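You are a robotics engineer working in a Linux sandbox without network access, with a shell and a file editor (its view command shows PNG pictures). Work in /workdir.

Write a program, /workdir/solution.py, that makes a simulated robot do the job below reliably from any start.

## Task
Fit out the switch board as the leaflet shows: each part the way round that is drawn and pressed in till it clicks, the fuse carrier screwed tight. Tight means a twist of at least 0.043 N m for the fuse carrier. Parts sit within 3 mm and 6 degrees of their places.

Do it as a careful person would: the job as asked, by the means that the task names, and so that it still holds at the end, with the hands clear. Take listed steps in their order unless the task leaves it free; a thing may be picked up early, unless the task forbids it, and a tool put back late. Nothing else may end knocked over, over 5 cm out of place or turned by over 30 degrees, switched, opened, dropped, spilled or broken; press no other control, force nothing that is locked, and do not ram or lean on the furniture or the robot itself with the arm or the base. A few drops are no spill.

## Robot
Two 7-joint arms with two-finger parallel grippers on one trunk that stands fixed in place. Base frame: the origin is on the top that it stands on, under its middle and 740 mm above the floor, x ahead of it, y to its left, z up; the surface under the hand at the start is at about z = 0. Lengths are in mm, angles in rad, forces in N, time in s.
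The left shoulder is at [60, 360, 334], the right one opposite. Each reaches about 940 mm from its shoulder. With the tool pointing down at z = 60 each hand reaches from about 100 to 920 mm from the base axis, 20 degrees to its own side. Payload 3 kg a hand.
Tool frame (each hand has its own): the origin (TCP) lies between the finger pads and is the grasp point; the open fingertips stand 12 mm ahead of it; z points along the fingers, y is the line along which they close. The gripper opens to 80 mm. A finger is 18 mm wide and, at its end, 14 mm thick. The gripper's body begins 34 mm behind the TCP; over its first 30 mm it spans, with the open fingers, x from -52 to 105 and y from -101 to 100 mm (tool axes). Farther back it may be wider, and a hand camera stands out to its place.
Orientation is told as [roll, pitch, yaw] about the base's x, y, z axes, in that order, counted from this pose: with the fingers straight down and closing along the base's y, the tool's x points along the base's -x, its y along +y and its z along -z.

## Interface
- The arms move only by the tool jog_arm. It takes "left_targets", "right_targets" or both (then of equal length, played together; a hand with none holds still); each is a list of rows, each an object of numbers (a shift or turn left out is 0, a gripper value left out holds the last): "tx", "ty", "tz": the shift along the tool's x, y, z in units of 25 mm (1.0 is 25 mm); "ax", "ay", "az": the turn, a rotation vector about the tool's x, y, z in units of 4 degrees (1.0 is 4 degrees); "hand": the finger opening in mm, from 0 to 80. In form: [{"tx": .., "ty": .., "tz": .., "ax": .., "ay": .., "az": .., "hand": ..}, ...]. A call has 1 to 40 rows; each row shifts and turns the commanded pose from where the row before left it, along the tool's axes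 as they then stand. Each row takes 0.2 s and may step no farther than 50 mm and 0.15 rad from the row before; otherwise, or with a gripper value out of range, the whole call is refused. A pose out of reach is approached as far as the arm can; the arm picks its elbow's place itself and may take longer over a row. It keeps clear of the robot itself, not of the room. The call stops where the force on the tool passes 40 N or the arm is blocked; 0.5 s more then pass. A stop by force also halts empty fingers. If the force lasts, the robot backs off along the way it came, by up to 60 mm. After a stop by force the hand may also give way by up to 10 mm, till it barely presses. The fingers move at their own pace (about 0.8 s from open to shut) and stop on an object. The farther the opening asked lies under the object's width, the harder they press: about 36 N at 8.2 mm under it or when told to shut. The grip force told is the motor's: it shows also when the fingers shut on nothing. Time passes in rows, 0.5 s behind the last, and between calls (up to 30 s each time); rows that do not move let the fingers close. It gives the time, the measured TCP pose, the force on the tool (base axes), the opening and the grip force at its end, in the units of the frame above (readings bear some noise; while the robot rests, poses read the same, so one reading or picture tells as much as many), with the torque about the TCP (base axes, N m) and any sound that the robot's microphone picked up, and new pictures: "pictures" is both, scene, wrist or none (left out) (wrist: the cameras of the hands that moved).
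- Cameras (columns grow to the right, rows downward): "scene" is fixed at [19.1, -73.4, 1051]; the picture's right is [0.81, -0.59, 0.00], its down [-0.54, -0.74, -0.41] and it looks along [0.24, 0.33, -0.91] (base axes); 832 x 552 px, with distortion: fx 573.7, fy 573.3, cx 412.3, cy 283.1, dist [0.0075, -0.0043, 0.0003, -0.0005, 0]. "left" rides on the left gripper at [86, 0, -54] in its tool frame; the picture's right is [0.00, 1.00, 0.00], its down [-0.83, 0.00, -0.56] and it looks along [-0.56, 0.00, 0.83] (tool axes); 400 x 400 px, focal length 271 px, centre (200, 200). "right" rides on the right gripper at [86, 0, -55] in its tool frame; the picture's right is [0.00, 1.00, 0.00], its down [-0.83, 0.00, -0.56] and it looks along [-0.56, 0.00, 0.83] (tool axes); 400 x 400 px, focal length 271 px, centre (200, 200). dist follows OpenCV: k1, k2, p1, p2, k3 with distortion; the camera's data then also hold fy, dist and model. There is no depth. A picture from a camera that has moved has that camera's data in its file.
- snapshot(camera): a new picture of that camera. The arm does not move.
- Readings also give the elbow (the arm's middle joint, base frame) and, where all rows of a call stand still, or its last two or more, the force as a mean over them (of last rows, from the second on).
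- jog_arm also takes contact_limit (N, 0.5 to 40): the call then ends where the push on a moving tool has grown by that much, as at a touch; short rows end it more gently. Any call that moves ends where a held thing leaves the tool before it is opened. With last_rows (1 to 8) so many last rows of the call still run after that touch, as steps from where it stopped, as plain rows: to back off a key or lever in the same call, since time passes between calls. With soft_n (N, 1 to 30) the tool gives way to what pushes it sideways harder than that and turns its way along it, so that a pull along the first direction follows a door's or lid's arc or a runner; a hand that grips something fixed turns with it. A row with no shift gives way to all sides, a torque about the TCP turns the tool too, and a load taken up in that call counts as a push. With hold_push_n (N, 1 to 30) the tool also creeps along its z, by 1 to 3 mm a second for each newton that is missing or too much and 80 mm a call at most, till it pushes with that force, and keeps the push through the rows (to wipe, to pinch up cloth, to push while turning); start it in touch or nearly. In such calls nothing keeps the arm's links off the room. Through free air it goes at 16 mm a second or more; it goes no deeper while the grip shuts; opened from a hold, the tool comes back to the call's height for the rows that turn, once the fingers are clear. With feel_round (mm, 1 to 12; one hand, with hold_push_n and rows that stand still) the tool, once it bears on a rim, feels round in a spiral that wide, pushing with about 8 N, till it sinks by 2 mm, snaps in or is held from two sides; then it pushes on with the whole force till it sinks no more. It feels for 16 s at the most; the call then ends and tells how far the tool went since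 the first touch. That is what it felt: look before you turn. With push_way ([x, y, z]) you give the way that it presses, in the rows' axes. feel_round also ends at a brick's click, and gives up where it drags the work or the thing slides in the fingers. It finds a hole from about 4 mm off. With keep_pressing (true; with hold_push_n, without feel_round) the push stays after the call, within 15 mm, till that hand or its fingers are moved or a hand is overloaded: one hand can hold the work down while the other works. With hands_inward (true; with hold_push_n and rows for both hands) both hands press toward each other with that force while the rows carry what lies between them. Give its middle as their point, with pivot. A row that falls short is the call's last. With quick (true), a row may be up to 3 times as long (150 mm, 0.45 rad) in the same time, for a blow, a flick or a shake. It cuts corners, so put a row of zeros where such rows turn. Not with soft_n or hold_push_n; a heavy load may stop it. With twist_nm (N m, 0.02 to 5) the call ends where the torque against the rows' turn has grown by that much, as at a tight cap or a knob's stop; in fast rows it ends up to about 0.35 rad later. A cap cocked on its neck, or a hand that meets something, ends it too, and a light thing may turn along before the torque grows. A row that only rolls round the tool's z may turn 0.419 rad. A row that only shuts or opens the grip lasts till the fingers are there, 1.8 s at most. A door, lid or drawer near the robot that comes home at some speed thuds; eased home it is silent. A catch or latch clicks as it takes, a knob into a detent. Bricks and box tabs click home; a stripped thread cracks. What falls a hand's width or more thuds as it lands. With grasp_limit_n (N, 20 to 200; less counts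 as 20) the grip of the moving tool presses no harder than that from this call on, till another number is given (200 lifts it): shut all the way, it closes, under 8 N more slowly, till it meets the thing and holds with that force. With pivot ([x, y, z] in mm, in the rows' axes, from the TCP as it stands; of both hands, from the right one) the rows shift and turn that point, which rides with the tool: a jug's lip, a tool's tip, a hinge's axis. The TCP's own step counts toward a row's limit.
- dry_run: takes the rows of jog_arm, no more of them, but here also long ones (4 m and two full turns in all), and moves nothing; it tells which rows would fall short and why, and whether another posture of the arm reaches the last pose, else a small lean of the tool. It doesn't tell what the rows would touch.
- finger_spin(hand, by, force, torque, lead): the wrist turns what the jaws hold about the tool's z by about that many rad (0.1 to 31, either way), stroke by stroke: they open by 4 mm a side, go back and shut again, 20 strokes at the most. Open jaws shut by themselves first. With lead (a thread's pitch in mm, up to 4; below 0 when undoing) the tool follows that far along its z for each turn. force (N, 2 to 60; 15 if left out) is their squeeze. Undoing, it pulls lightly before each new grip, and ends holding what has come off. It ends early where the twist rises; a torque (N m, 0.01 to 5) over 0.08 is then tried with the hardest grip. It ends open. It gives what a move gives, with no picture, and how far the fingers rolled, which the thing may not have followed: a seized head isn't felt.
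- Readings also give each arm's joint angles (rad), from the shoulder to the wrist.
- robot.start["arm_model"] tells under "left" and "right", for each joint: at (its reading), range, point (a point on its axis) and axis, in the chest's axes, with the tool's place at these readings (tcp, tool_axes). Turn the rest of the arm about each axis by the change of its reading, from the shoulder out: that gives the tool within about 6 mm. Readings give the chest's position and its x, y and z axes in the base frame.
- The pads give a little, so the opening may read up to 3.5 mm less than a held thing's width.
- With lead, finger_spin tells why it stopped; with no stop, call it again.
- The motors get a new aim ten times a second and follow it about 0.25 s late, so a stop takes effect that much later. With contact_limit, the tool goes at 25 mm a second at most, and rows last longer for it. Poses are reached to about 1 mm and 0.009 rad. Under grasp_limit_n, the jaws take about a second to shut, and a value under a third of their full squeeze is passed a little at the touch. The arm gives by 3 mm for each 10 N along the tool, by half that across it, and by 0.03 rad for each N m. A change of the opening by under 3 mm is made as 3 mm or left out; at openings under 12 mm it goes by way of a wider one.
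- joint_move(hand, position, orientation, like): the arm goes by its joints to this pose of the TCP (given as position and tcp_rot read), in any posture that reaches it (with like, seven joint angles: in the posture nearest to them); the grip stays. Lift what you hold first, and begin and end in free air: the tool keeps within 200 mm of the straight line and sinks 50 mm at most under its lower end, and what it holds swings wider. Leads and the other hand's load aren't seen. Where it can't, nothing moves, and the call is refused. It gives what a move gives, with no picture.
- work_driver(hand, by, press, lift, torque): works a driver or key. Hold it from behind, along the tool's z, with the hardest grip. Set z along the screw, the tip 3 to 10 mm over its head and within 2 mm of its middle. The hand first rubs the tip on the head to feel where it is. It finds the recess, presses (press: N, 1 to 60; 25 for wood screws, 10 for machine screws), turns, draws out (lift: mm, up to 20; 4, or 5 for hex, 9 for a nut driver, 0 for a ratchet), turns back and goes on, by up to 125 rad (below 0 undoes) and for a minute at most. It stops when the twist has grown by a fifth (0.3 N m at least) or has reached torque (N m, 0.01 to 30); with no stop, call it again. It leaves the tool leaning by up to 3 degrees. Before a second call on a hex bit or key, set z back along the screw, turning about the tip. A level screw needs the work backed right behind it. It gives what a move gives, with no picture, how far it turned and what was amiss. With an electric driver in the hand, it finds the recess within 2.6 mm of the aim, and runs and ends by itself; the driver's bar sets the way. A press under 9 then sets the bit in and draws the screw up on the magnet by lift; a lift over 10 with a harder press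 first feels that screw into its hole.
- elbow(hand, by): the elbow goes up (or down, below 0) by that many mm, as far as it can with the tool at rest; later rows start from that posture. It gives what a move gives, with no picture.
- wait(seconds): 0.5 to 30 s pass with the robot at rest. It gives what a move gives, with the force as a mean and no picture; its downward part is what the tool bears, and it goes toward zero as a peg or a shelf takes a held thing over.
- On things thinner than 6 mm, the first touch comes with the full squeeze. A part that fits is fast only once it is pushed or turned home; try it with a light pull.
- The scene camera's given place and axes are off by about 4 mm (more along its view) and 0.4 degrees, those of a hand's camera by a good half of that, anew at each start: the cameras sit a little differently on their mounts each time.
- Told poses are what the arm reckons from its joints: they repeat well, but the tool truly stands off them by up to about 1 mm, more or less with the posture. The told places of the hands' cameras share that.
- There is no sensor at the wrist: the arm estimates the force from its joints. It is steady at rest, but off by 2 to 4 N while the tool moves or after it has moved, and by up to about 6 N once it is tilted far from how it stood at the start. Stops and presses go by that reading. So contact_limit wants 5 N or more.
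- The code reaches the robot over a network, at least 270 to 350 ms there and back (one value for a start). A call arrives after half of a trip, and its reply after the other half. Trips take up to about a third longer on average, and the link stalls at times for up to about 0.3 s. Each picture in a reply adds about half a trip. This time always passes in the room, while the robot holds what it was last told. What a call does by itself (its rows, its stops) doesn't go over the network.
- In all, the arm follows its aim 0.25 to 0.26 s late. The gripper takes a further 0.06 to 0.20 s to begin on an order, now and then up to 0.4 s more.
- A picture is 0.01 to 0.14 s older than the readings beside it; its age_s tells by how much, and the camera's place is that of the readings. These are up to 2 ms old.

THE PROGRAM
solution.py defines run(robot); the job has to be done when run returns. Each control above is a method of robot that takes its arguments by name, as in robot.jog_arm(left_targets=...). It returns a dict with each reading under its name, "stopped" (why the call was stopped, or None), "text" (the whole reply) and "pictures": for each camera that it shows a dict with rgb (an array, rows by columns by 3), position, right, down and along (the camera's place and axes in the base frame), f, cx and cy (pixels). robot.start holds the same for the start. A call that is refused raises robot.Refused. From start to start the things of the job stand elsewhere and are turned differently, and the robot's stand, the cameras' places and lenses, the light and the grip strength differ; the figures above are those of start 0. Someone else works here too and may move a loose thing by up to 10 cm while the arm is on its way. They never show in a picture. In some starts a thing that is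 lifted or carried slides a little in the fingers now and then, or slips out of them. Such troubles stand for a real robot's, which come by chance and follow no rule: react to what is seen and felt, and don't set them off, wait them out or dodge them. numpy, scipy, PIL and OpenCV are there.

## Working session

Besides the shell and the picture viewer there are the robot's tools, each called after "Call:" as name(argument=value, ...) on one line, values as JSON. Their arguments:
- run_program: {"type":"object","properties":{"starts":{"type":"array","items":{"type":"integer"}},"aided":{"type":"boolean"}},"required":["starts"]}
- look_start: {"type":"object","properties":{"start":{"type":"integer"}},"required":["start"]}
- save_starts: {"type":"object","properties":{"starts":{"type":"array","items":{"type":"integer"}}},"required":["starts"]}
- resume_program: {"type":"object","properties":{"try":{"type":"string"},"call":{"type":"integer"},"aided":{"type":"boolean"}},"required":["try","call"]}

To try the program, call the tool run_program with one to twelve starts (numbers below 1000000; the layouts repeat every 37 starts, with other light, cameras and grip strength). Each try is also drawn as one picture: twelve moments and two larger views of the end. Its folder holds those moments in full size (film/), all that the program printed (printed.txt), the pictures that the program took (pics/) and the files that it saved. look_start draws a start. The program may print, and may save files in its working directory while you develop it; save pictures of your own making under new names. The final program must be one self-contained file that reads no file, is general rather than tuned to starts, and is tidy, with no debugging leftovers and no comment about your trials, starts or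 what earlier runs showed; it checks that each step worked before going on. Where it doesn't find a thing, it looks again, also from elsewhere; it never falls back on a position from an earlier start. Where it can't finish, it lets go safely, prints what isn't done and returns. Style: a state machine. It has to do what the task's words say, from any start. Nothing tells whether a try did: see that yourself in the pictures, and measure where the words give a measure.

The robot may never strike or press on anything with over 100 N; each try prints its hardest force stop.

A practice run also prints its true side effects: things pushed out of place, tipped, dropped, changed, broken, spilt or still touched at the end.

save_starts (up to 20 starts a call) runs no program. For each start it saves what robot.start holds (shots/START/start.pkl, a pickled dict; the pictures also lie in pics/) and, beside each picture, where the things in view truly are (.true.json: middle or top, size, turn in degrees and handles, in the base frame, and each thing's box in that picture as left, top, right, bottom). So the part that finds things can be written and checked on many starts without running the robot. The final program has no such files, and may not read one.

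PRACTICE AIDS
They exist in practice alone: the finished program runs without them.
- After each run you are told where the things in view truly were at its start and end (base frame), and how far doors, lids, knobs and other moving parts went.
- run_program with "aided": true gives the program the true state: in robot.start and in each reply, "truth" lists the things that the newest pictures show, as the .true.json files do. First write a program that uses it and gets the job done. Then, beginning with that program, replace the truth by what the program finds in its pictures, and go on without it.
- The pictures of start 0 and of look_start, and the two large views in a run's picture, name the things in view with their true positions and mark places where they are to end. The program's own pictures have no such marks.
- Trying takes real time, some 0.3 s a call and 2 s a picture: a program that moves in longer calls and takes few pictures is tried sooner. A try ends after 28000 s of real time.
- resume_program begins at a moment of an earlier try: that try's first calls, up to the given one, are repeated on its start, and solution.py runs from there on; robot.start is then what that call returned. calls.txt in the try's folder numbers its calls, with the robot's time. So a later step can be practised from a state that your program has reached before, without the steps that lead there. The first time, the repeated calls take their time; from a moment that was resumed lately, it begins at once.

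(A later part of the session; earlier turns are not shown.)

```bash
cd /workdir && cat src/30_arm.py src/35_motion.py
```

```text
# ----------------------------------------------------------------------------
# Kinematics and clearances
# ----------------------------------------------------------------------------

DOWN = frame(-X, Y, -Z)
FOLDED = 2.81
CAMERA = frame(Y, (-0.8274, 0, -0.5616), (-0.5616, 0, 0.8274), (86, 0, -54.5))


def spun(axis, angles):
    """Rotation matrices about one axis, for an array of angles."""
    cross = np.cross(np.eye(3), axis)
    angles = np.asarray(angles)[..., None, None]
    return np.eye(3) + np.sin(angles) * cross + (1 - np.cos(angles)) * (cross @ cross)


def times(matrices, vectors):
    return (matrices @ np.asarray(vectors)[..., None])[..., 0]


def angle_about(axis, start, end):
    return np.arctan2(np.cross(start, end) @ axis, (start * end).sum(-1) - (start @ axis) * (end @ axis))


def two_turns(outer, inner, start, end):
    """Both pairs of angles about two square axes that take start to end (nan if none)."""
    start, end = np.broadcast_arrays(unit(start), unit(end))
    a, b = (end @ outer)[..., None], (start @ inner)[..., None]
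    rest = 1 - a ** 2 - b ** 2
    side = np.sqrt(np.where(rest > -1e-3, np.maximum(rest, 0), np.nan)) * np.cross(outer, inner)
    between = np.stack([a * outer + b * inner + side, a * outer + b * inner - side])
    return angle_about(outer, between, end), angle_about(inner, start, between)


def hand_balls(opening):
    """Balls (x, y, z, radius) that fill the hand, in its tool frame."""
    balls = [(x, y, -43, 9) for x in (-9, 9) for y in np.linspace(-92, 92, 15)]
    balls += [(0, y, -75, 24 if abs(y) > 50 else 32) for y in np.linspace(-80, 80, 7)]
    balls += [(-39, y, z, 15) for y in (-7, 7) for z in (-53, -68)]
    balls += [(88, 0, -62, 23), (52, 0, -82, 12), (0, 0, -130, 58), (0, 0, -190, 55)]
    for s in (-1, 1):
        balls += [(x, s * (opening / 2 + y), z, 5) for x in (-4.5, 4.5) for y in (5, 9.5) for z in (7, -2)]
        balls += [(0, s * (opening / 2 + 13), -14, 10), (0, s * (opening / 2 + 16), -27, 11)]
    return np.array(balls, float)


def load_balls(shape, pose):
    """Balls that roughly fill a held thing."""
    radius = min((shape.high - shape.low).min() / 2, 10.0)
    spans = [np.linspace(a + radius, b - radius, int((b - a) / 24) + 2) for a, b in zip(shape.low, shape.high)]
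    centres = apply(pose, np.unique(list(itertools.product(*spans)), axis=0))
    return np.c_[centres, np.full(len(centres), radius)]


class Kinematics:
    """One seven-joint arm, built from the model that the robot tells."""

    SWINGS = np.r_[0, np.outer([0.04, 0.1, *np.arange(0.2, 3.1, 0.13)], [1, -1]).ravel()]

    def __init__(self, model, chest):
        self.at = np.array(model["at"])
        self.low, self.high = np.array(model["range"]).T
        self.high[3] = min(self.high[3], FOLDED)
        self.axes = unit(np.array(model["axis"]) @ chest[:3, :3].T)
        self.points = apply(chest, model["point"])
        self.tool = chest @ frame(*model["tool_axes"], model["tcp"])
        self.shoulder = self.points[0]
        shoulder, _, upper, elbow, wrist = self.points[:5]
        forearm = self.axes[4] * np.sign(self.axes[4] @ (elbow - wrist))
        balls = [(0, shoulder + s * 65 * self.axes[1], 66) for s in (-1, 1)]
        balls += [(1, shoulder + k * (upper - shoulder), 62) for k in (0.3, 0.55, 0.8)]
        balls += [(2, elbow + s * 50 * self.axes[3], 62) for s in (-1, 1)]
        balls += [(4, wrist + k * forearm, 58) for k in (360, 290, 220, 0)]
        balls += [(4, wrist + k * forearm + 70 * self.axes[5], 52) for k in (160, 80, 0)]
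        self.ball_link, self.ball_centre, self.ball_radius = (np.array(column) for column in zip(*balls))

    def links(self, joints):
        """How each link has moved from the model's posture, for rows of joint angles."""
        moves = np.tile(np.eye(4), (len(joints), 7, 1, 1))
        for j in range(7):
            moves[:, j, :3, :3] = spun(self.axes[j], joints[:, j] - self.at[j])
            moves[:, j, :3, 3] = self.points[j] - moves[:, j, :3, :3] @ self.points[j]
            if j:
                moves[:, j] = moves[:, j - 1] @ moves[:, j]
        return moves

    def tool_poses(self, joints):
        return self.links(joints)[:, 6] @ self.tool

    def balls(self, joints):
        moves = self.links(joints)[:, self.ball_link]
        return times(moves[..., :3, :3], self.ball_centre) + moves[..., :3, 3]

    def postures(self, poses):
        """Postures that reach each pose, sampled along the last joint; nan where there is none."""
        axes, shoulder, elbow, wrist = self.axes, self.shoulder, self.points[3], self.points[4]
        whole = poses @ inv(self.tool)
        outward = poses[:, :3, 3] - shoulder
        level = whole[:, :3, :3].transpose(0, 2, 1) @ np.cross(Z, outward)[..., None]
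        d7 = self.SWINGS - angle_about(axes[6], axes[5], level[..., 0])[:, None]
        back = spun(axes[6], -d7)
        rotation = whole[:, None, :3, :3] @ back
        carried = times(back, wrist - self.points[6]) + self.points[6]
        stretch = times(whole[:, None, :3, :3], carried) + whole[:, None, :3, 3] - shoulder
        a, b = wrist - elbow, shoulder - elbow
        cosine = (a @ a + b @ b - (stretch ** 2).sum(-1)) / (2 * norm(a) * norm(b))
        folded = angle_about(axes[3], a, b)
        d4 = folded - np.arccos(np.where(abs(cosine) <= 1, cosine, np.nan))
        bend = spun(axes[3], d4)
        seen = times(bend.swapaxes(-1, -2), b) - a
        d5, d6 = two_turns(axes[4], axes[5], times(rotation.swapaxes(-1, -2), -stretch), seen)
        upper = rotation @ (bend @ spun(axes[4], d5) @ spun(axes[5], d6)).swapaxes(-1, -2)
        d1, d2 = two_turns(axes[0], axes[1], axes[2], upper @ axes[2])
        left = (spun(axes[0], d1) @ spun(axes[1], d2)).swapaxes(-1, -2) @ upper
        across = unit(np.cross(axes[2], axes[3]))
        d3 = angle_about(axes[2], across, left @ across)
        joints = np.stack(np.broadcast_arrays(d1, d2, d3, d4, d5, d6, d7), -1) + self.at
        middle = (self.low + self.high) / 2
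        joints = (joints - middle + np.pi) % (2 * np.pi) - np.pi + middle
        return np.moveaxis(joints, 2, 0).reshape(len(poses), -1, 7)

    def strain(self, joints):
        """How awkward postures are; inf at a joint's end."""
        spare = np.minimum(joints - self.low, self.high - joints)
        cost = 0.35 * abs(joints[..., 2]) + 0.25 * abs(joints[..., 4]) + 1.0 * (joints[..., 5] < 0.1)
        cost += 4 * np.maximum(0.22 - spare, 0).sum(-1) + 2 * np.maximum(0.8 - joints[..., 3], 0)
        cost += 0.5 * np.maximum(abs(joints[..., [0, 2]]) - 1.3, 0).sum(-1)
        return np.where(spare.min(-1) > 0.03, cost, np.inf)

    def follow(self, joints, poses):
        """Where short straight moves to the poses leave the joints; nan if they fall short."""
        for _ in range(7):
            moves = self.links(joints)
            tool = moves[:, 6] @ self.tool
            error = np.c_[(poses - tool)[:, :3, 3] / 300,
                          Rotation.from_matrix(poses[:, :3, :3] @ tool[:, :3, :3].swapaxes(1, 2)).as_rotvec()]
            axes = times(moves[..., :3, :3], self.axes)
            points = times(moves[..., :3, :3], self.points) + moves[..., :3, 3]
            jacobian = np.concatenate([np.cross(axes, tool[:, None, :3, 3] - points) / 300, axes], 2)
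            step = times(jacobian, np.linalg.solve(jacobian.swapaxes(1, 2) @ jacobian + 1e-4 * np.eye(6),
                                                   error[..., None])[..., 0])
            joints = joints + step / np.maximum(1, abs(step).max(1, keepdims=True) / 0.25)
        return np.where(norm(error)[:, None] < 0.004, joints, np.nan)


def clearance(centres, radii, obstacles, floor=0.0):
    """The least free space round each set of balls."""
    free = centres[..., 2] - radii - floor
    low, high = centres.reshape(-1, 3).min(0), centres.reshape(-1, 3).max(0)
    for obstacle in obstacles:
        if obstacle.distance((low + high) / 2) < norm(high - low) / 2 + radii.max() + 40:
            free = np.minimum(free, obstacle.distance(centres) - radii)
    return free.min(-1)


def ball_clearance(centres, radii, others, other_radii):
    squares = ((centres ** 2).sum(-1)[..., None] + (others ** 2).sum(-1)[..., None, :]
               - 2 * centres @ others.swapaxes(-1, -2))
    return (np.sqrt(np.maximum(squares, 0)) - radii[:, None] - other_radii).min((-1, -2))


def placed(poses, balls):
    return balls[:, :3] @ poses[..., :3, :3].swapaxes(-1, -2) + poses[..., None, :3, 3]


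# ----------------------------------------------------------------------------
# Moving a hand
# ----------------------------------------------------------------------------

class Setback(Exception):
    """A step did not work; the state machine looks again, round a place if one is given, and plans anew."""

    def __init__(self, message, place=None):
        super().__init__(message)
        self.place = place


class Missing(Setback):
    """A part is nowhere to be seen; the whole bench is searched again."""


TOUCH = 7.0
IN_FINGERS = (3, 0.4, 3, 0.01, 0.12, 0.01)


def rows_for(step, stride):
    """The rows of jog_arm that make a straight shift and an even turn."""
    count = min(int(max(norm(step[:3]) / stride, norm(step[3:]) / 0.1)) + 1, 40)
    shifts = Rotation.from_rotvec(-np.outer(np.arange(count), step[3:]) / count).apply(step[:3] / count)
    return [dict(zip(("tx", "ty", "tz", "ax", "ay", "az"), np.r_[s / 25, step[3:] / count / (4 * DEG)].tolist()))
            for s in shifts]


class Hand:
    """One arm with its gripper and camera."""

    OWN_BALLS = 5

    def __init__(self, name, arm, robot, readings, room):
        self.name, self.arm, self.robot, self.readings, self.room = name, arm, robot, readings, room
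        self.side = np.sign(arm.shoulder[1])
        self.partner = None
        self.mount, self.bench = np.eye(4), None
        self.load, self.grip, self.width = None, None, 0.0
        self.sounds, self.snags, self.chance = "", [], np.random.default_rng(0)
        self.parked = self.home(55 * DEG, 330, 450, 0.4) if self.side > 0 else self.home(-12 * DEG, 310, 450)

    def home(self, bearing, radius, height, shoulder=None):
        """An easy posture with the fingers down, if asked with the first joint near a given angle."""
        pose = shift(*self.arm.shoulder[:2], height) @ turn(Z, bearing) @ shift(radius) @ DOWN
        postures = self.arm.postures(pose[None])[0]
        costs = self.arm.strain(postures)
        return postures[np.nanargmin(costs if shoulder is None else costs + 2 * abs(postures[:, 0] - shoulder))]

    def reading(self, key):
        return np.array(self.readings[f"{self.name}_{key}"], float)

    @property
    def pose(self):
        pose = shift(*self.reading("position"))
        pose[:3, :3] = Rotation.from_euler("xyz", self.reading("tcp_rot")).as_matrix()
        return pose @ DOWN

    @property
    def joints(self):
        return self.reading("joint angles")

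    @property
    def opening(self):
        return float(self.reading("gripper_width"))

    def balls(self):
        balls = hand_balls(self.opening)
        return balls if self.load is None else np.vstack([balls, load_balls(self.load.shape, self.grip)])

    def call(self, control, **arguments):
        reply = getattr(self.robot, control)(**arguments)
        self.readings.update(reply)
        self.sounds += str(reply.get("heard", ""))
        return reply

    # Planning

    def body_clearance(self, joints, balls, obstacles, partner_joints):
        """Free space round the arm's links, and between this arm, its own shoulder and the other arm."""
        arm, other, own = self.arm, self.partner.arm, self.OWN_BALLS
        links = arm.balls(joints)
        hand = placed(arm.tool_poses(joints), balls)
        other_hand = np.array([(0, y, -60, 50) for y in (-65, 0, 65)] + [(75, 0, -62, 38), (0, 0, -150, 65), (0, 0, 0, 35)])
        others = np.vstack([other.balls(partner_joints[None])[0],
                            placed(other.tool_poses(partner_joints[None])[0], other_hand)])
        other_radii = np.r_[other.ball_radius, other_hand[:, 3]]
        return np.min([clearance(links[:, own:], arm.ball_radius[own:], obstacles),
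                       ball_clearance(hand, balls[:, 3], links[:, :own], arm.ball_radius[:own]) - 8,
                       ball_clearance(np.hstack([links, hand]), np.r_[arm.ball_radius, balls[:, 3]],
                                      others, other_radii) - 18], 0)

    def reach(self, paths, balls, ignore=(), wanted=8.0):
        """Cost and first posture for each short path of tool poses; inf where it can't be done."""
        paths, obstacles = np.asarray(paths), self.room.obstacles(ignore)
        costs, postures = np.full(len(paths), np.inf), np.zeros((len(paths), 7))
        if not len(paths):
            return costs, postures
        free = clearance(placed(paths, balls), balls[:, 3], obstacles, floor=-wanted).min(1)
        free[(placed(paths, balls)[..., 2] - balls[:, 3]).min((1, 2)) < 0] = -1
        chosen = np.flatnonzero(free > 0)
        if not len(chosen):
            return costs, postures
        every = self.arm.postures(paths[chosen, 0])
        strain = self.arm.strain(every) + sum(3.0 * (abs(every - snag).max(-1) < 0.35) for snag in self.snags)
        family = (3 * np.arange(4)[:, None] + np.sign(np.round(self.arm.SWINGS / 0.7))).ravel()
        best = np.array([np.where(family == f, strain, np.inf).argmin(1) for f in np.unique(family)]).T
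        row, column = np.nonzero(np.isfinite(np.take_along_axis(strain, best, 1)))
        path, first, cost = chosen[row], every[row, best[row, column]], strain[row, best[row, column]]
        joints = first
        for k in range(paths.shape[1]):
            if k and len(path):
                joints = self.arm.follow(joints, paths[path, k])
                cost = np.maximum(cost, self.arm.strain(joints))
            path, first, joints, cost = (a[np.isfinite(cost)] for a in (path, first, joints, cost))
            if len(path) and k in (0, paths.shape[1] - 1):
                spare = self.body_clearance(joints, balls, obstacles, self.partner.parked)
                cost = cost + np.where(spare > 0, np.maximum(0, 1 - spare / 25) / 2, np.inf)
        cost = cost + 2 * np.maximum(0, 1 - free[path] / wanted) + 0.08 * abs(first - self.joints).max(1)
        for i in np.argsort(-cost):
            costs[path[i]], postures[path[i]] = cost[i], first[i]
        return costs, postures

    def headroom(self, joints):
        """For rows of joint angles: the tool's places, the free space round the arm and the hand's height."""
        poses, balls, obstacles = self.arm.tool_poses(joints), self.balls(), self.room.obstacles()
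        centres = placed(poses, balls)
        free = np.minimum(clearance(centres, balls[:, 3], obstacles),
                          self.body_clearance(joints, balls, obstacles, self.partner.joints))
        return poses[:, :3, 3], free, (centres[..., 2] - balls[:, 3]).min(1)

    def leg_is_free(self, start, end):
        """Whether a straight move in joint space keeps clear, high and near the straight line."""
        share = np.linspace(0, 1, int(abs(end - start).max() / 0.06) + 3)[:, None]
        places, free, lowest = self.headroom(start + (end - start) * share)
        covered = share[:, 0] * abs(end - start).max()
        needed = np.minimum(min(free[0], 4.0) - 3 + 40 * covered, min(free[-1], 4.0) - 3 + 40 * covered[::-1])
        line = places[0] + (places[-1] - places[0]) * share
        return ((free >= np.minimum(needed, 16)).all() and lowest.min() > min(lowest[0], lowest[-1], 75) - 8
                and norm(places - line).max() < 150 and places[:, 2].min() > min(places[0, 2], places[-1, 2]) - 35)

    def waypoints(self, joints):
        """Postures above and outside this one, by which a way may lead."""
        pose = self.arm.tool_poses(joints[None])[0]
        outward = pose[:3, 3] - self.arm.shoulder
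        bearing = np.arctan2(outward[1], outward[0])
        level = shift(*(np.clip(norm(outward[:2]), 380, 520) * unit(outward[:2]) - outward[:2]))
        poses = np.array([raised(pose, 70), raised(pose, 160), raised(level @ pose, 40), raised(level @ pose, 180)])
        every = self.arm.postures(poses)
        cost = self.arm.strain(every) + np.nan_to_num(norm(every - joints))
        points = [q[c.argmin()] for q, c in zip(every, cost) if np.isfinite(c.min())]
        wrist = np.clip(joints[6], self.arm.low[6] + 0.2, self.arm.high[6] - 0.2)
        for height in (190, 320):
            points.append(np.r_[self.home(bearing, 420, height)[:6], wrist])
        return points

    def scattered(self, postures, count):
        """Postures drawn round and between the given ones."""
        pairs = self.chance.choice(postures, (count, 2))
        joints = pairs[:, 0] + (pairs[:, 1] - pairs[:, 0]) * self.chance.random((count, 1)) ** 2
        return np.clip(joints + self.chance.normal(0, 0.25, joints.shape), self.arm.low + 0.15, self.arm.high - 0.15)

    def shortest_way(self, nodes):
        """The postures that lead from the first node to the second, or None."""
        trails, done = [(0.0, [0])], set()
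        while trails:
            trails.sort(key=lambda trail: -trail[0] - abs(nodes[trail[1][-1]] - nodes[1]).max())
            length, trail = trails.pop()
            last = trail[-1]
            if last in done or (last and not self.leg_is_free(nodes[trail[-2]], nodes[last])):
                continue
            if last == 1:
                return [nodes[i] for i in trail[1:]]
            done.add(last)
            trails += [(length + 0.4 + abs(node - nodes[last]).max(), trail + [i])
                       for i, node in enumerate(nodes) if i not in done]
        return None

    def route(self, goal):
        start = self.joints
        if self.leg_is_free(start, goal):
            return [goal]
        stops = np.array([self.parked, (start + goal) / 2, self.home(0, 400, 380), *self.waypoints(start),
                          *self.waypoints(goal), *self.scattered([start, goal, self.parked], 400)])
        _, free, lowest = self.headroom(stops)
        stops = stops[(free > 20) & (lowest > 85) & (self.arm.tool_poses(stops)[:, 2, 2] < -0.4)]
        way = self.shortest_way([start, goal, *stops[:12]]) or self.shortest_way([start, goal, *stops[:45]])
        if way is None:
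            raise Setback(f"the {self.name} arm has no free way")
        return way

    # Moving

    def travel(self, goal, pose=None):
        """Goes through free air to a posture, whose tool pose may be given exactly."""
        if abs(goal - self.joints).max() < 0.05 and pose is None:
            return
        self.snags.append(goal)
        for joints in self.route(goal):
            aim = pose if joints is goal and pose is not None else self.arm.tool_poses(joints[None])[0]
            angles = Rotation.from_matrix((aim @ DOWN)[:3, :3]).as_euler("xyz")
            try:
                reply = self.call("joint_move", hand=self.name, position=aim[:3, 3].tolist(),
                                  orientation=angles.tolist(), like=joints.tolist())
            except self.robot.Refused as refusal:
                raise Setback(f"the {self.name} arm refused a move: {refusal}")
            self.check_load()
            if reply["stopped"]:
                raise Setback(f"the {self.name} arm was stopped: {reply['stopped']}", self.pose[:3, 3])
        self.snags.pop()

    def park(self):
        self.travel(self.parked)

    def jog(self, rows, **options):
        return self.call("jog_arm", **{f"{self.name}_targets": rows}, **options)

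    def slide(self, goal, stride=15.0, **options):
        """A short straight move; tells whether it ran to its end."""
        reply = self.jog(rows_for(twist(self.pose, goal), stride), **options)
        return not reply["stopped"] and gap(self.pose, goal) < 4

    def ease(self, goal, toward):
        """A short straight move that must touch nothing."""
        arrived = self.slide(goal, 5.0, contact_limit=TOUCH)
        self.check_load()
        if not arrived:
            raise Setback(f"the {self.name} hand touched something on its way to {toward}", goal[:3, 3])

    def settle(self, goal):
        """Takes up what a move has left over."""
        for _ in range(2):
            if gap(self.pose, goal) > 0.7:
                self.slide(goal)

    def lower(self, most):
        """Sinks till the load stands on something."""
        self.slide(raised(self.pose, -most), max(1.5, most / 30), contact_limit=5)

    def level(self, place):
        """The pose at a place with the fingers down, turned the nearer of the two ways along the place's y."""
        return min((place @ turn(Z, yaw) @ DOWN for yaw in (0, np.pi)), key=lambda pose: norm(twist(self.pose, pose)[3:]))

    def withdraw(self, distance):
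        self.slide(self.pose @ shift(z=-distance))

    def press(self, limit, steps=16):
        """Pushes along the fingers, step by step, till something snaps in or the limit is reached, and eases off."""
        aim, force = self.pose, np.zeros(3)
        for _ in range(steps):
            if self.snapped or -force[2] > limit or norm(force) > 34:
                break
            step = np.r_[np.clip(0.1 * force[:2], -0.6, 0.6), 3.0 if -force[2] < 15 else 1.5, 0, 0, 0]
            stopped = self.jog(rows_for(step, 5.0))["stopped"]
            aim, force = self.pose if stopped else moved(aim, step), self.reading("force") @ self.pose[:3, :3]
        self.jog(rows_for(twist(aim, self.pose), 5.0))

    @property
    def snapped(self):
        return "snap" in self.sounds or "click" in self.sounds

    def set_fingers(self, opening, **options):
        if abs(opening - self.opening) > 1:
            self.jog([{"hand": float(opening)}], **options)

    # Holding

    def close_on(self, thing, width, slack=4.0):
        """Shuts the fingers and takes the thing as the load if they stop at its width."""
        self.set_fingers(0)
        if not -slack < self.opening - width < 2.5:
            found = self.opening
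            self.set_fingers(min(max(found, width) + 10, OPEN))
            raise Setback(f"the fingers met {found:.0f} mm where the {thing.kind} has {width:.0f}")
        self.load, self.grip, self.width = thing, inv(self.pose) @ thing.pose, self.opening
        span = apply(self.grip, thing.shape.corners)[:, 1]
        self.grip[1, 3] -= (span.min() + span.max()) / 2 * (thing.kind not in ("back box", "board"))

    def check_load(self):
        if self.load is not None and self.opening < self.width - 8:
            thing, self.load = self.load, None
            raise Setback(f"the {thing.kind} slipped out of the fingers", self.pose[:3, 3])

    def let_go(self, spare=10.0):
        self.set_fingers(min(self.opening + spare, OPEN))
        thing, self.load = self.load, None
        thing.pose = self.pose @ self.grip
        return thing

    # Looking

    def look(self):
        return View(self, self.robot.snapshot(camera=self.name)["pictures"][self.name]).behind_fingers()

    def measure_grip(self, view):
        """Finds how the load has shifted in the fingers and, if its face is in sight, which way round it is."""
        load = self.load

        def fitted(x, z, tilt):
            guess = view.tool @ shift(x, 0, z) @ turn(Y, tilt * DEG) @ self.grip
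            return fit(load.shape, guess, [view], IN_FINGERS, view.tool, backdrop=None)

        pose, support = fitted(0, 0, 0)
        if support < 0.55:
            slips = itertools.product((0, -4, 4), (0, -5, 5, 10), (0, -8, 8, -17, 17))
            pose, support = max((fitted(*slip) for slip in slips), key=lambda result: result[1])
        if support < 0.35:
            return False
        load.pose = pose
        if self.grip[2, 2] < -0.7:
            self.room.read_face(load, view)
        self.grip = inv(view.tool) @ load.pose
        return True

    def behind_load(self, view):
        if self.load is None:
            return view
        return view.behind(*[apply(view.tool @ self.grip, points) for points, _ in self.load.shape.solids])
```

```bash
cd /workdir && cat src/40_plan.py
```

```text
# ----------------------------------------------------------------------------
# The leaflet's steps, and the grips that serve them
# ----------------------------------------------------------------------------

class Step:
    """One part and its seat, in the frame of the box."""

    def __init__(self, kind, column=0.0, row=0.0, height=0.0, depth=BODY, turns=1):
        self.kind, self.depth = kind, depth
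        self.seats = [shift(column * PITCH, row * ROW, DECK + height) @ turn(Z, 2 * np.pi * k / turns)
                      for k in range(turns)]


STEPS = [Step("grid plate", depth=RIM, turns=2),
         *[Step("white switch", column, 1) for column in (-2.5, -1.5, -0.5, 0.5)],
         Step("fan regulator", 2, 1),
         Step("socket", -2, -1),
         Step("red switch", -0.5, -1),
         Step("pilot lamp", 0.5, -1, turns=2),
         Step("fuse holder", 1.5, -1),
         Step("charging port", 2.5, -1, turns=2),
         Step("fuse carrier", 1.5, -1, height=FLANGE, depth=20.0, turns=12),
         Step("knob", 2, 1, height=FLANGE, depth=11.0, turns=12)]


def board(steps):
    """The shape of the box with the parts of these steps on it."""
    solids = list(SHAPES["back box"].solids)
    for step in steps:
        hidden = -PLATE_THICK if step.kind == "grid plate" else 0
        solids += [(apply(step.seats[0], points), paint) for points, paint in SHAPES[step.kind].solids
                   if points[:, 2].max() > hidden]
    return Shape(solids, spacing=3.0)


class Way(collections.namedtuple("Way", "cost thing hand grip width posture purpose spare", defaults=[None] * 6 + [()])):
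    """How a thing is to be taken, what is to be done with it next, and what space it has to spare."""

    def __lt__(self, other):
        return self.cost < other.cost

    def __bool__(self):
        return bool(np.isfinite(self.cost))


NO_WAY = Way(np.inf)
HOVER = 70.0
SPARE = 14.0
CAP, KNOB = 16.0, 27.0
BAR = 2 * ROW - SLOT
TILTS = (0, -8, 8, -16, 16, -24, 24, -31, 33, 43, 53)
MEETINGS = [shift(x, y, z) for z in (130, 180) for x in (420, 380, 340) for y in (0, -70, 90)]


def front_grips(kind):
    """The part's poses in the tool frame with which it can be fitted, and its width there."""
    if kind == "grid plate":
        return [inv(shift(s * PITCH / 2, 0, 1) @ turn(Z, yaw) @ DOWN) for s in (-1, 1) for yaw in (0, np.pi)], BAR
    if kind == "knob":
        return [inv(shift(z=13) @ turn(Z, yaw * DEG) @ DOWN) for yaw in range(0, 360, 30)], KNOB
    if kind == "fuse carrier":
        return [inv(shift(z=18) @ turn(Z, yaw * DEG) @ DOWN) for yaw in range(0, 360, 30)], CAP
    return [inv(shift(z=12.5) @ turn(Z, yaw) @ DOWN) for yaw in (0, np.pi)], FLANGE_LENGTH


def extent(shape, axis):
    return abs(axis) @ (shape.high - shape.low)


def from_above(point, closing, tilt=0.0, tips=2.0):
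    """The tool's pose that closes along a level line over a point, with its fingertips at a given height."""
    closing = unit(closing * (1, 1, 0))
    height = tips + FINGERTIP * np.cos(tilt) + 9 * abs(np.sin(tilt))
    return frame(np.cross(closing, -Z), closing, -Z, (*point[:2], height)) @ turn(Y, tilt)


def side_grip(kind, pose):
    """For a part that lies on its side: the grip that leaves its face to the other hand, and its width there."""
    closing = np.cross(Z, pose[:3, 2])
    if kind == "fuse carrier":
        return inv(from_above(apply(pose, (0, 0, -3)), closing)) @ pose, CAP
    across = abs(closing @ pose[:3, 0]) > 0.7
    width = extent(SHAPES[kind], X) - 3 if across else BODY_LENGTH
    point = apply(pose, (0, 0, -12.5))
    return inv(from_above(point, closing, tips=max(point[2] - 9, 2))) @ pose, width


def taking_grip(kind, side):
    """The front grip with which the other hand takes a part out of a side grip, and its width there."""
    toward = unit(inv(side)[:3, 2] * (1, 1, 0))
    if kind != "fuse carrier":
        toward = np.round(toward)
    grips, width = front_grips(kind)
    grip = inv(frame(toward, np.cross(-Z, toward), -Z, inv(grips[0])[:3, 3]))
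    return grip, width if kind == "fuse carrier" else extent(SHAPES[kind], grip[1, :3])


def carrying_grips(thing):
    """(doubt, grip, width) for carrying a thing to another place, the least doubtful first."""
    if thing.kind in ("grid plate", "board"):
        return [(0, grip @ shift(z=-DECK * (thing.kind == "board")), BAR) for grip in front_grips("grid plate")[0]]
    if thing.kind == "back box":
        return [(0, inv(turn(Z, k * np.pi / 2) @ shift((PLATE_SIZE[k % 2] - WALL) / 2, 0, BOX_HEIGHT - 8)
                        @ turn(Z, yaw * DEG) @ DOWN), WALL) for k in range(4) for yaw in (-90, 90)]
    pose, grips = thing.pose, []
    bulk = apply(pose, thing.shape.bulk)
    heading = np.arctan2(*pose[1::-1, 2 if abs(pose[2, 2]) < 0.5 else 0])
    for yaw in range(0, 360, 15):
        closing, beside = turn(Z, heading + yaw * DEG)[:3, :2].T
        span, breadth = apply(pose, thing.shape.corners) @ closing, bulk @ beside
        skew = 0 if yaw % 90 == 0 or thing.kind == "knob" else 2 + abs(np.sin(2 * yaw * DEG))
        for offset, depth, tilt in itertools.product((0, -0.25, 0.25), (18, 11), TILTS):
            point = (closing * (span.min() + np.ptp(span) / 2)
                     + beside * (breadth.min() + np.ptp(breadth) * (0.5 + offset)))
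            tool = from_above(point, closing, tilt * DEG, max(bulk[:, 2].max() - depth, 2))
            doubt = skew + abs(tilt) / 50 + 2 * abs(offset) + (18 - depth) / 12
            grips.append((doubt, inv(tool) @ pose, 4 * np.ceil(np.ptp(span) / 4)))
    return sorted(grips, key=lambda grip: grip[0])


def approach(tool):
    """The short path to a grasp or a seat."""
    return [tool @ shift(z=-HOVER), tool @ shift(z=-HOVER / 3), tool]


class Planner:
    """Weighs which thing is taken next, by which hand and how, and where it goes."""

    def __init__(self, room, hands):
        self.room, self.hands = room, hands

    def grasp_costs(self, hand, thing, poses, grips, width):
        """Costs and postures for taking a thing from poses, or leaving it there, with these grips."""
        paths = [approach(pose @ inv(grip)) for pose, grip in zip(poses, grips)]
        return hand.reach(paths, hand_balls(min(width + SPARE, OPEN)), ignore=[thing])

    def seating(self, hand, step, grip):
        """Cost, posture and seat for fitting a part that is held so."""
        balls = np.vstack([hand_balls(54), load_balls(SHAPES[step.kind], grip)])
        paths = [approach(self.room.base.pose @ seat @ inv(grip)) for seat in step.seats]
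        costs, postures = hand.reach(paths, balls, self.room.things)
        costs[1:] += 0.5 * (len(step.seats) == 2 and step.kind != "grid plate")
        return costs.min(), postures[costs.argmin()], step.seats[costs.argmin()]

    def meeting(self, giver, kind, side, taking):
        """Cost, postures and the part's pose for a handover, both hands leaning to their own sides."""
        lean = turn(Z, -giver.side * np.pi / 2) @ DOWN @ turn(Y, -45 * DEG) @ side
        poses = [place @ lean for place in MEETINGS]
        given, giving = giver.reach([[pose @ inv(side), pose @ inv(side) @ shift(z=-HOVER)] for pose in poses],
                                    hand_balls(OPEN), wanted=25)
        taken, taking = giver.partner.reach([approach(pose @ inv(taking)) for pose in poses], hand_balls(OPEN), wanted=25)
        costs = given + taken + [pose[2, 3] / 200 + sum(
            thing.obstacle().distance(pose[:3, 3] * (1, 1, 0) + 30 * Z) < 50
            for thing in self.room.things if thing.kind in BIG_PARTS) for pose in poses]
        best = costs.argmin()
        return costs[best], giving[best], taking[best], poses[best]

    def direct(self, step, thing, poses):
        """For each pose of a part, the best way to its seat."""
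        best = [NO_WAY] * len(poses)
        for hand in self.hands:
            if poses[0][2, 2] > 0.9:
                (grips, width), purpose = front_grips(thing.kind), State.INSERT
                ways = [(grip, self.seating(hand, step, grip)[0]) for grip in grips]
            elif poses[0][2, 2] > -0.5:
                (grip, width), purpose = side_grip(thing.kind, poses[0]), State.HAND_OVER
                taking, _ = taking_grip(thing.kind, grip)
                ways = [(grip, min(self.seating(hand.partner, step, taking)[0], 4.0)
                         + (4 if abs(taking[1, 1]) < 0.9 and thing.kind != "fuse carrier" else 0))]
            else:
                continue
            for grip, later in ways:
                if np.isfinite(later):
                    costs, postures = self.grasp_costs(hand, thing, poses, [grip] * len(poses), width)
                    best = [min(old, Way(cost + later, thing, hand, grip, width, posture, purpose))
                            for old, cost, posture in zip(best, costs, postures)]
        return best

    def pickups(self, thing):
        """The best ways to lift a thing from where it lies."""
        ways, grips = [], carrying_grips(thing)
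        for start in range(0, len(grips), 130):
            if ways and min(ways).cost < grips[start][0] + 0.6:
                break
            some = sorted(grips[start:start + 130], key=lambda grip: grip[2])
            for width, group in itertools.groupby(some, key=lambda grip: grip[2]):
                doubts, alike, _ = zip(*group)
                for hand in self.hands:
                    costs, postures = self.grasp_costs(hand, thing, [thing.pose] * len(alike), alike, width)
                    ways += [Way(cost, thing, hand, grip, width, posture, State.SET_DOWN)
                             for cost, grip, posture in zip(costs + doubts, alike, postures) if np.isfinite(cost)]
        return sorted(ways)[:6]

    def free_poses(self, thing, rest, spare):
        """Poses on the bench with the most room round them, those between the arms first."""
        cell = 10
        xs, ys = np.arange(100, 620, cell), np.arange(-340, self.room.edge, cell)
        points = np.stack(np.broadcast_arrays(xs[:, None], ys, 10.0), -1)
        obstacles = self.room.obstacles([thing]) + list(spare)
        room = np.float32(np.min([obstacle.distance(points) for obstacle in obstacles], 0))
        points = points[(points[..., 0] > 190) & (points[..., 0] < 520)]
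        poses = []
        for yaw in range(0, 360, 30):
            pose = rested(thing.shape, turn(Z, yaw * DEG) @ rest, (0, 0))
            outline = points[:, None] + apply(pose, load_balls(thing.shape, np.eye(4))[:, :3])
            free = sample(room, (outline[..., 1::-1] - (ys[0], xs[0])) / cell).min(1) - 14
            merit = np.where(free > 4, np.minimum(free, 60) - 0.08 * norm(points - (370, 40, 10)), -np.inf)
            for _ in range(6):
                if np.isfinite(merit.max()):
                    place = points[merit.argmax()]
                    poses.append(shift(*place[:2]) @ pose)
                    merit[norm(points - place) < 60] = -np.inf
        return poses

    def board_costs(self, poses):
        """How awkward the outermost seats are to reach, with the box at each of these poses."""
        worst = np.zeros(len(poses))
        for step in [STEPS[i] for i in (0, 1, 5, 6, 10)]:
            grips = front_grips(step.kind)[0]
            paths = [approach(pose @ step.seats[0] @ inv(grip)) for pose in poses for grip in grips]
            costs = [hand.reach(paths, hand_balls(54), self.room.things)[0] for hand in self.hands]
            worst = np.maximum(worst, np.min(costs, 0).reshape(len(poses), -1).min(1))
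        return worst

    def destinations(self, thing, rest, spare):
        """Poses at which a thing may be left, and what each costs from there on."""
        poses = self.free_poses(thing, rest, spare)
        if not poses:
            return poses, np.zeros(0)
        if thing is self.room.base:
            return poses, self.board_costs(poses)
        step = next(step for step in self.room.steps if step.kind == thing.kind)
        return poses, np.minimum([way.cost for way in self.direct(step, thing, poses)], 30)

    def detour(self, thing, spare=()):
        """The best way to carry a thing to a better place."""
        starts = self.pickups(thing)
        poses, later = self.destinations(thing, thing.pose, spare) if starts else ([], [])
        ways = [NO_WAY]
        for way in starts if poses else []:
            costs, _ = self.grasp_costs(way.hand, thing, poses, [way.grip] * len(poses), way.width)
            ways.append(way._replace(cost=way.cost + 1 + (costs + later).min(), spare=spare))
        return min(ways)

    def make_room(self, thing):
        """The way to carry off a neighbour that keeps the hands from a thing, the culprit first if there is one."""
        room, spare = self.room, [Obstacle(shift(*thing.middle), (0, 0, 0), 150)]
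        fixed = [thing] + [other for other in room.things if other.kind == "fuse stand"] + [room.base] * (room.done > 1)
        distances = {other: thing.obstacle().distance(other.obstacle().corners()).min() + 200 * (other is room.base)
                     for other in room.things if other not in fixed and other.obstacle().distance(thing.middle) < 190}
        near = sorted(distances, key=distances.get)
        for other in itertools.chain((other for other in near if self.frees(thing, [other])), near):
            way = self.detour(other, spare)
            if way:
                return way
        return NO_WAY

    def frees(self, thing, others, base=None):
        """Whether a thing can be lifted well once others are gone, if given with another shape on the box."""
        things, shape = self.room.things, self.room.base.shape
        self.room.things, self.room.base.shape = [each for each in things if each not in others], base or shape
        ways = self.pickups(thing)
        self.room.things, self.room.base.shape = things, shape
        return bool(ways) and ways[0].cost < (4 if base is None else 3)

    def preparation(self):
        """While the board is bare: the way to move it if it stands badly, or a part that it would shut in."""
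        room, finished = self.room, board(STEPS[:-2])
        if self.board_costs([room.base.pose])[0] > 4:
            return self.detour(room.base) or self.make_room(room.base)
        loose = [thing for thing in room.things if thing is not room.base and thing.kind != "fuse stand"]
        for thing in loose:
            if (thing.kind in SMALL_PARTS and room.base.obstacle().distance(thing.middle) < 170
                    and not self.frees(thing, loose, finished)):
                way = self.detour(thing)
                way = way if way.cost < 7 else self.make_room(thing) or way
                if way:
                    return way
        return NO_WAY

    def next_way(self, parts):
        """The best way to bring one of these parts nearer to its seat."""
        way = min(self.direct(self.room.steps[0], thing, [thing.pose])[0] for thing in parts)
        if way.cost > 3.5:
            way = min(way, *[self.detour(thing) for thing in parts])
        return way or min(self.make_room(thing) for thing in parts)

    def viewpoint(self, hands, place, distances, side):
        """Cost, hand, posture and pose for a free look at a place, if possible from a given side."""
        poses = np.array([shift(*place) @ turn(Z, yaw * DEG) @ DOWN @ turn(Y, tilt * DEG) @ shift(z=-distance)
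                          for distance in distances for tilt in (0, -20) for yaw in range(0, 360, 30)])
        eyes = (poses @ CAMERA)[:, :3, 3]
        extra = 2.0 * norm(eyes - place) / min(distances)
        extra += [5 * any(screen.hides(place[None], eye)[0] for screen in self.room.screens()
                          if screen.distance(place) > 0) for eye in eyes]
        extra -= 3 * unit(eyes - place) @ side
        options = []
        for hand in hands:
            costs, postures = hand.reach(poses[:, None], hand.balls(), wanted=25)
            costs += extra + 0.3 * abs(postures - hand.joints).max(1)
            options.append((costs.min(), hand, postures[costs.argmin()], poses[costs.argmin()]))
        return min(options, key=lambda option: option[0])
```

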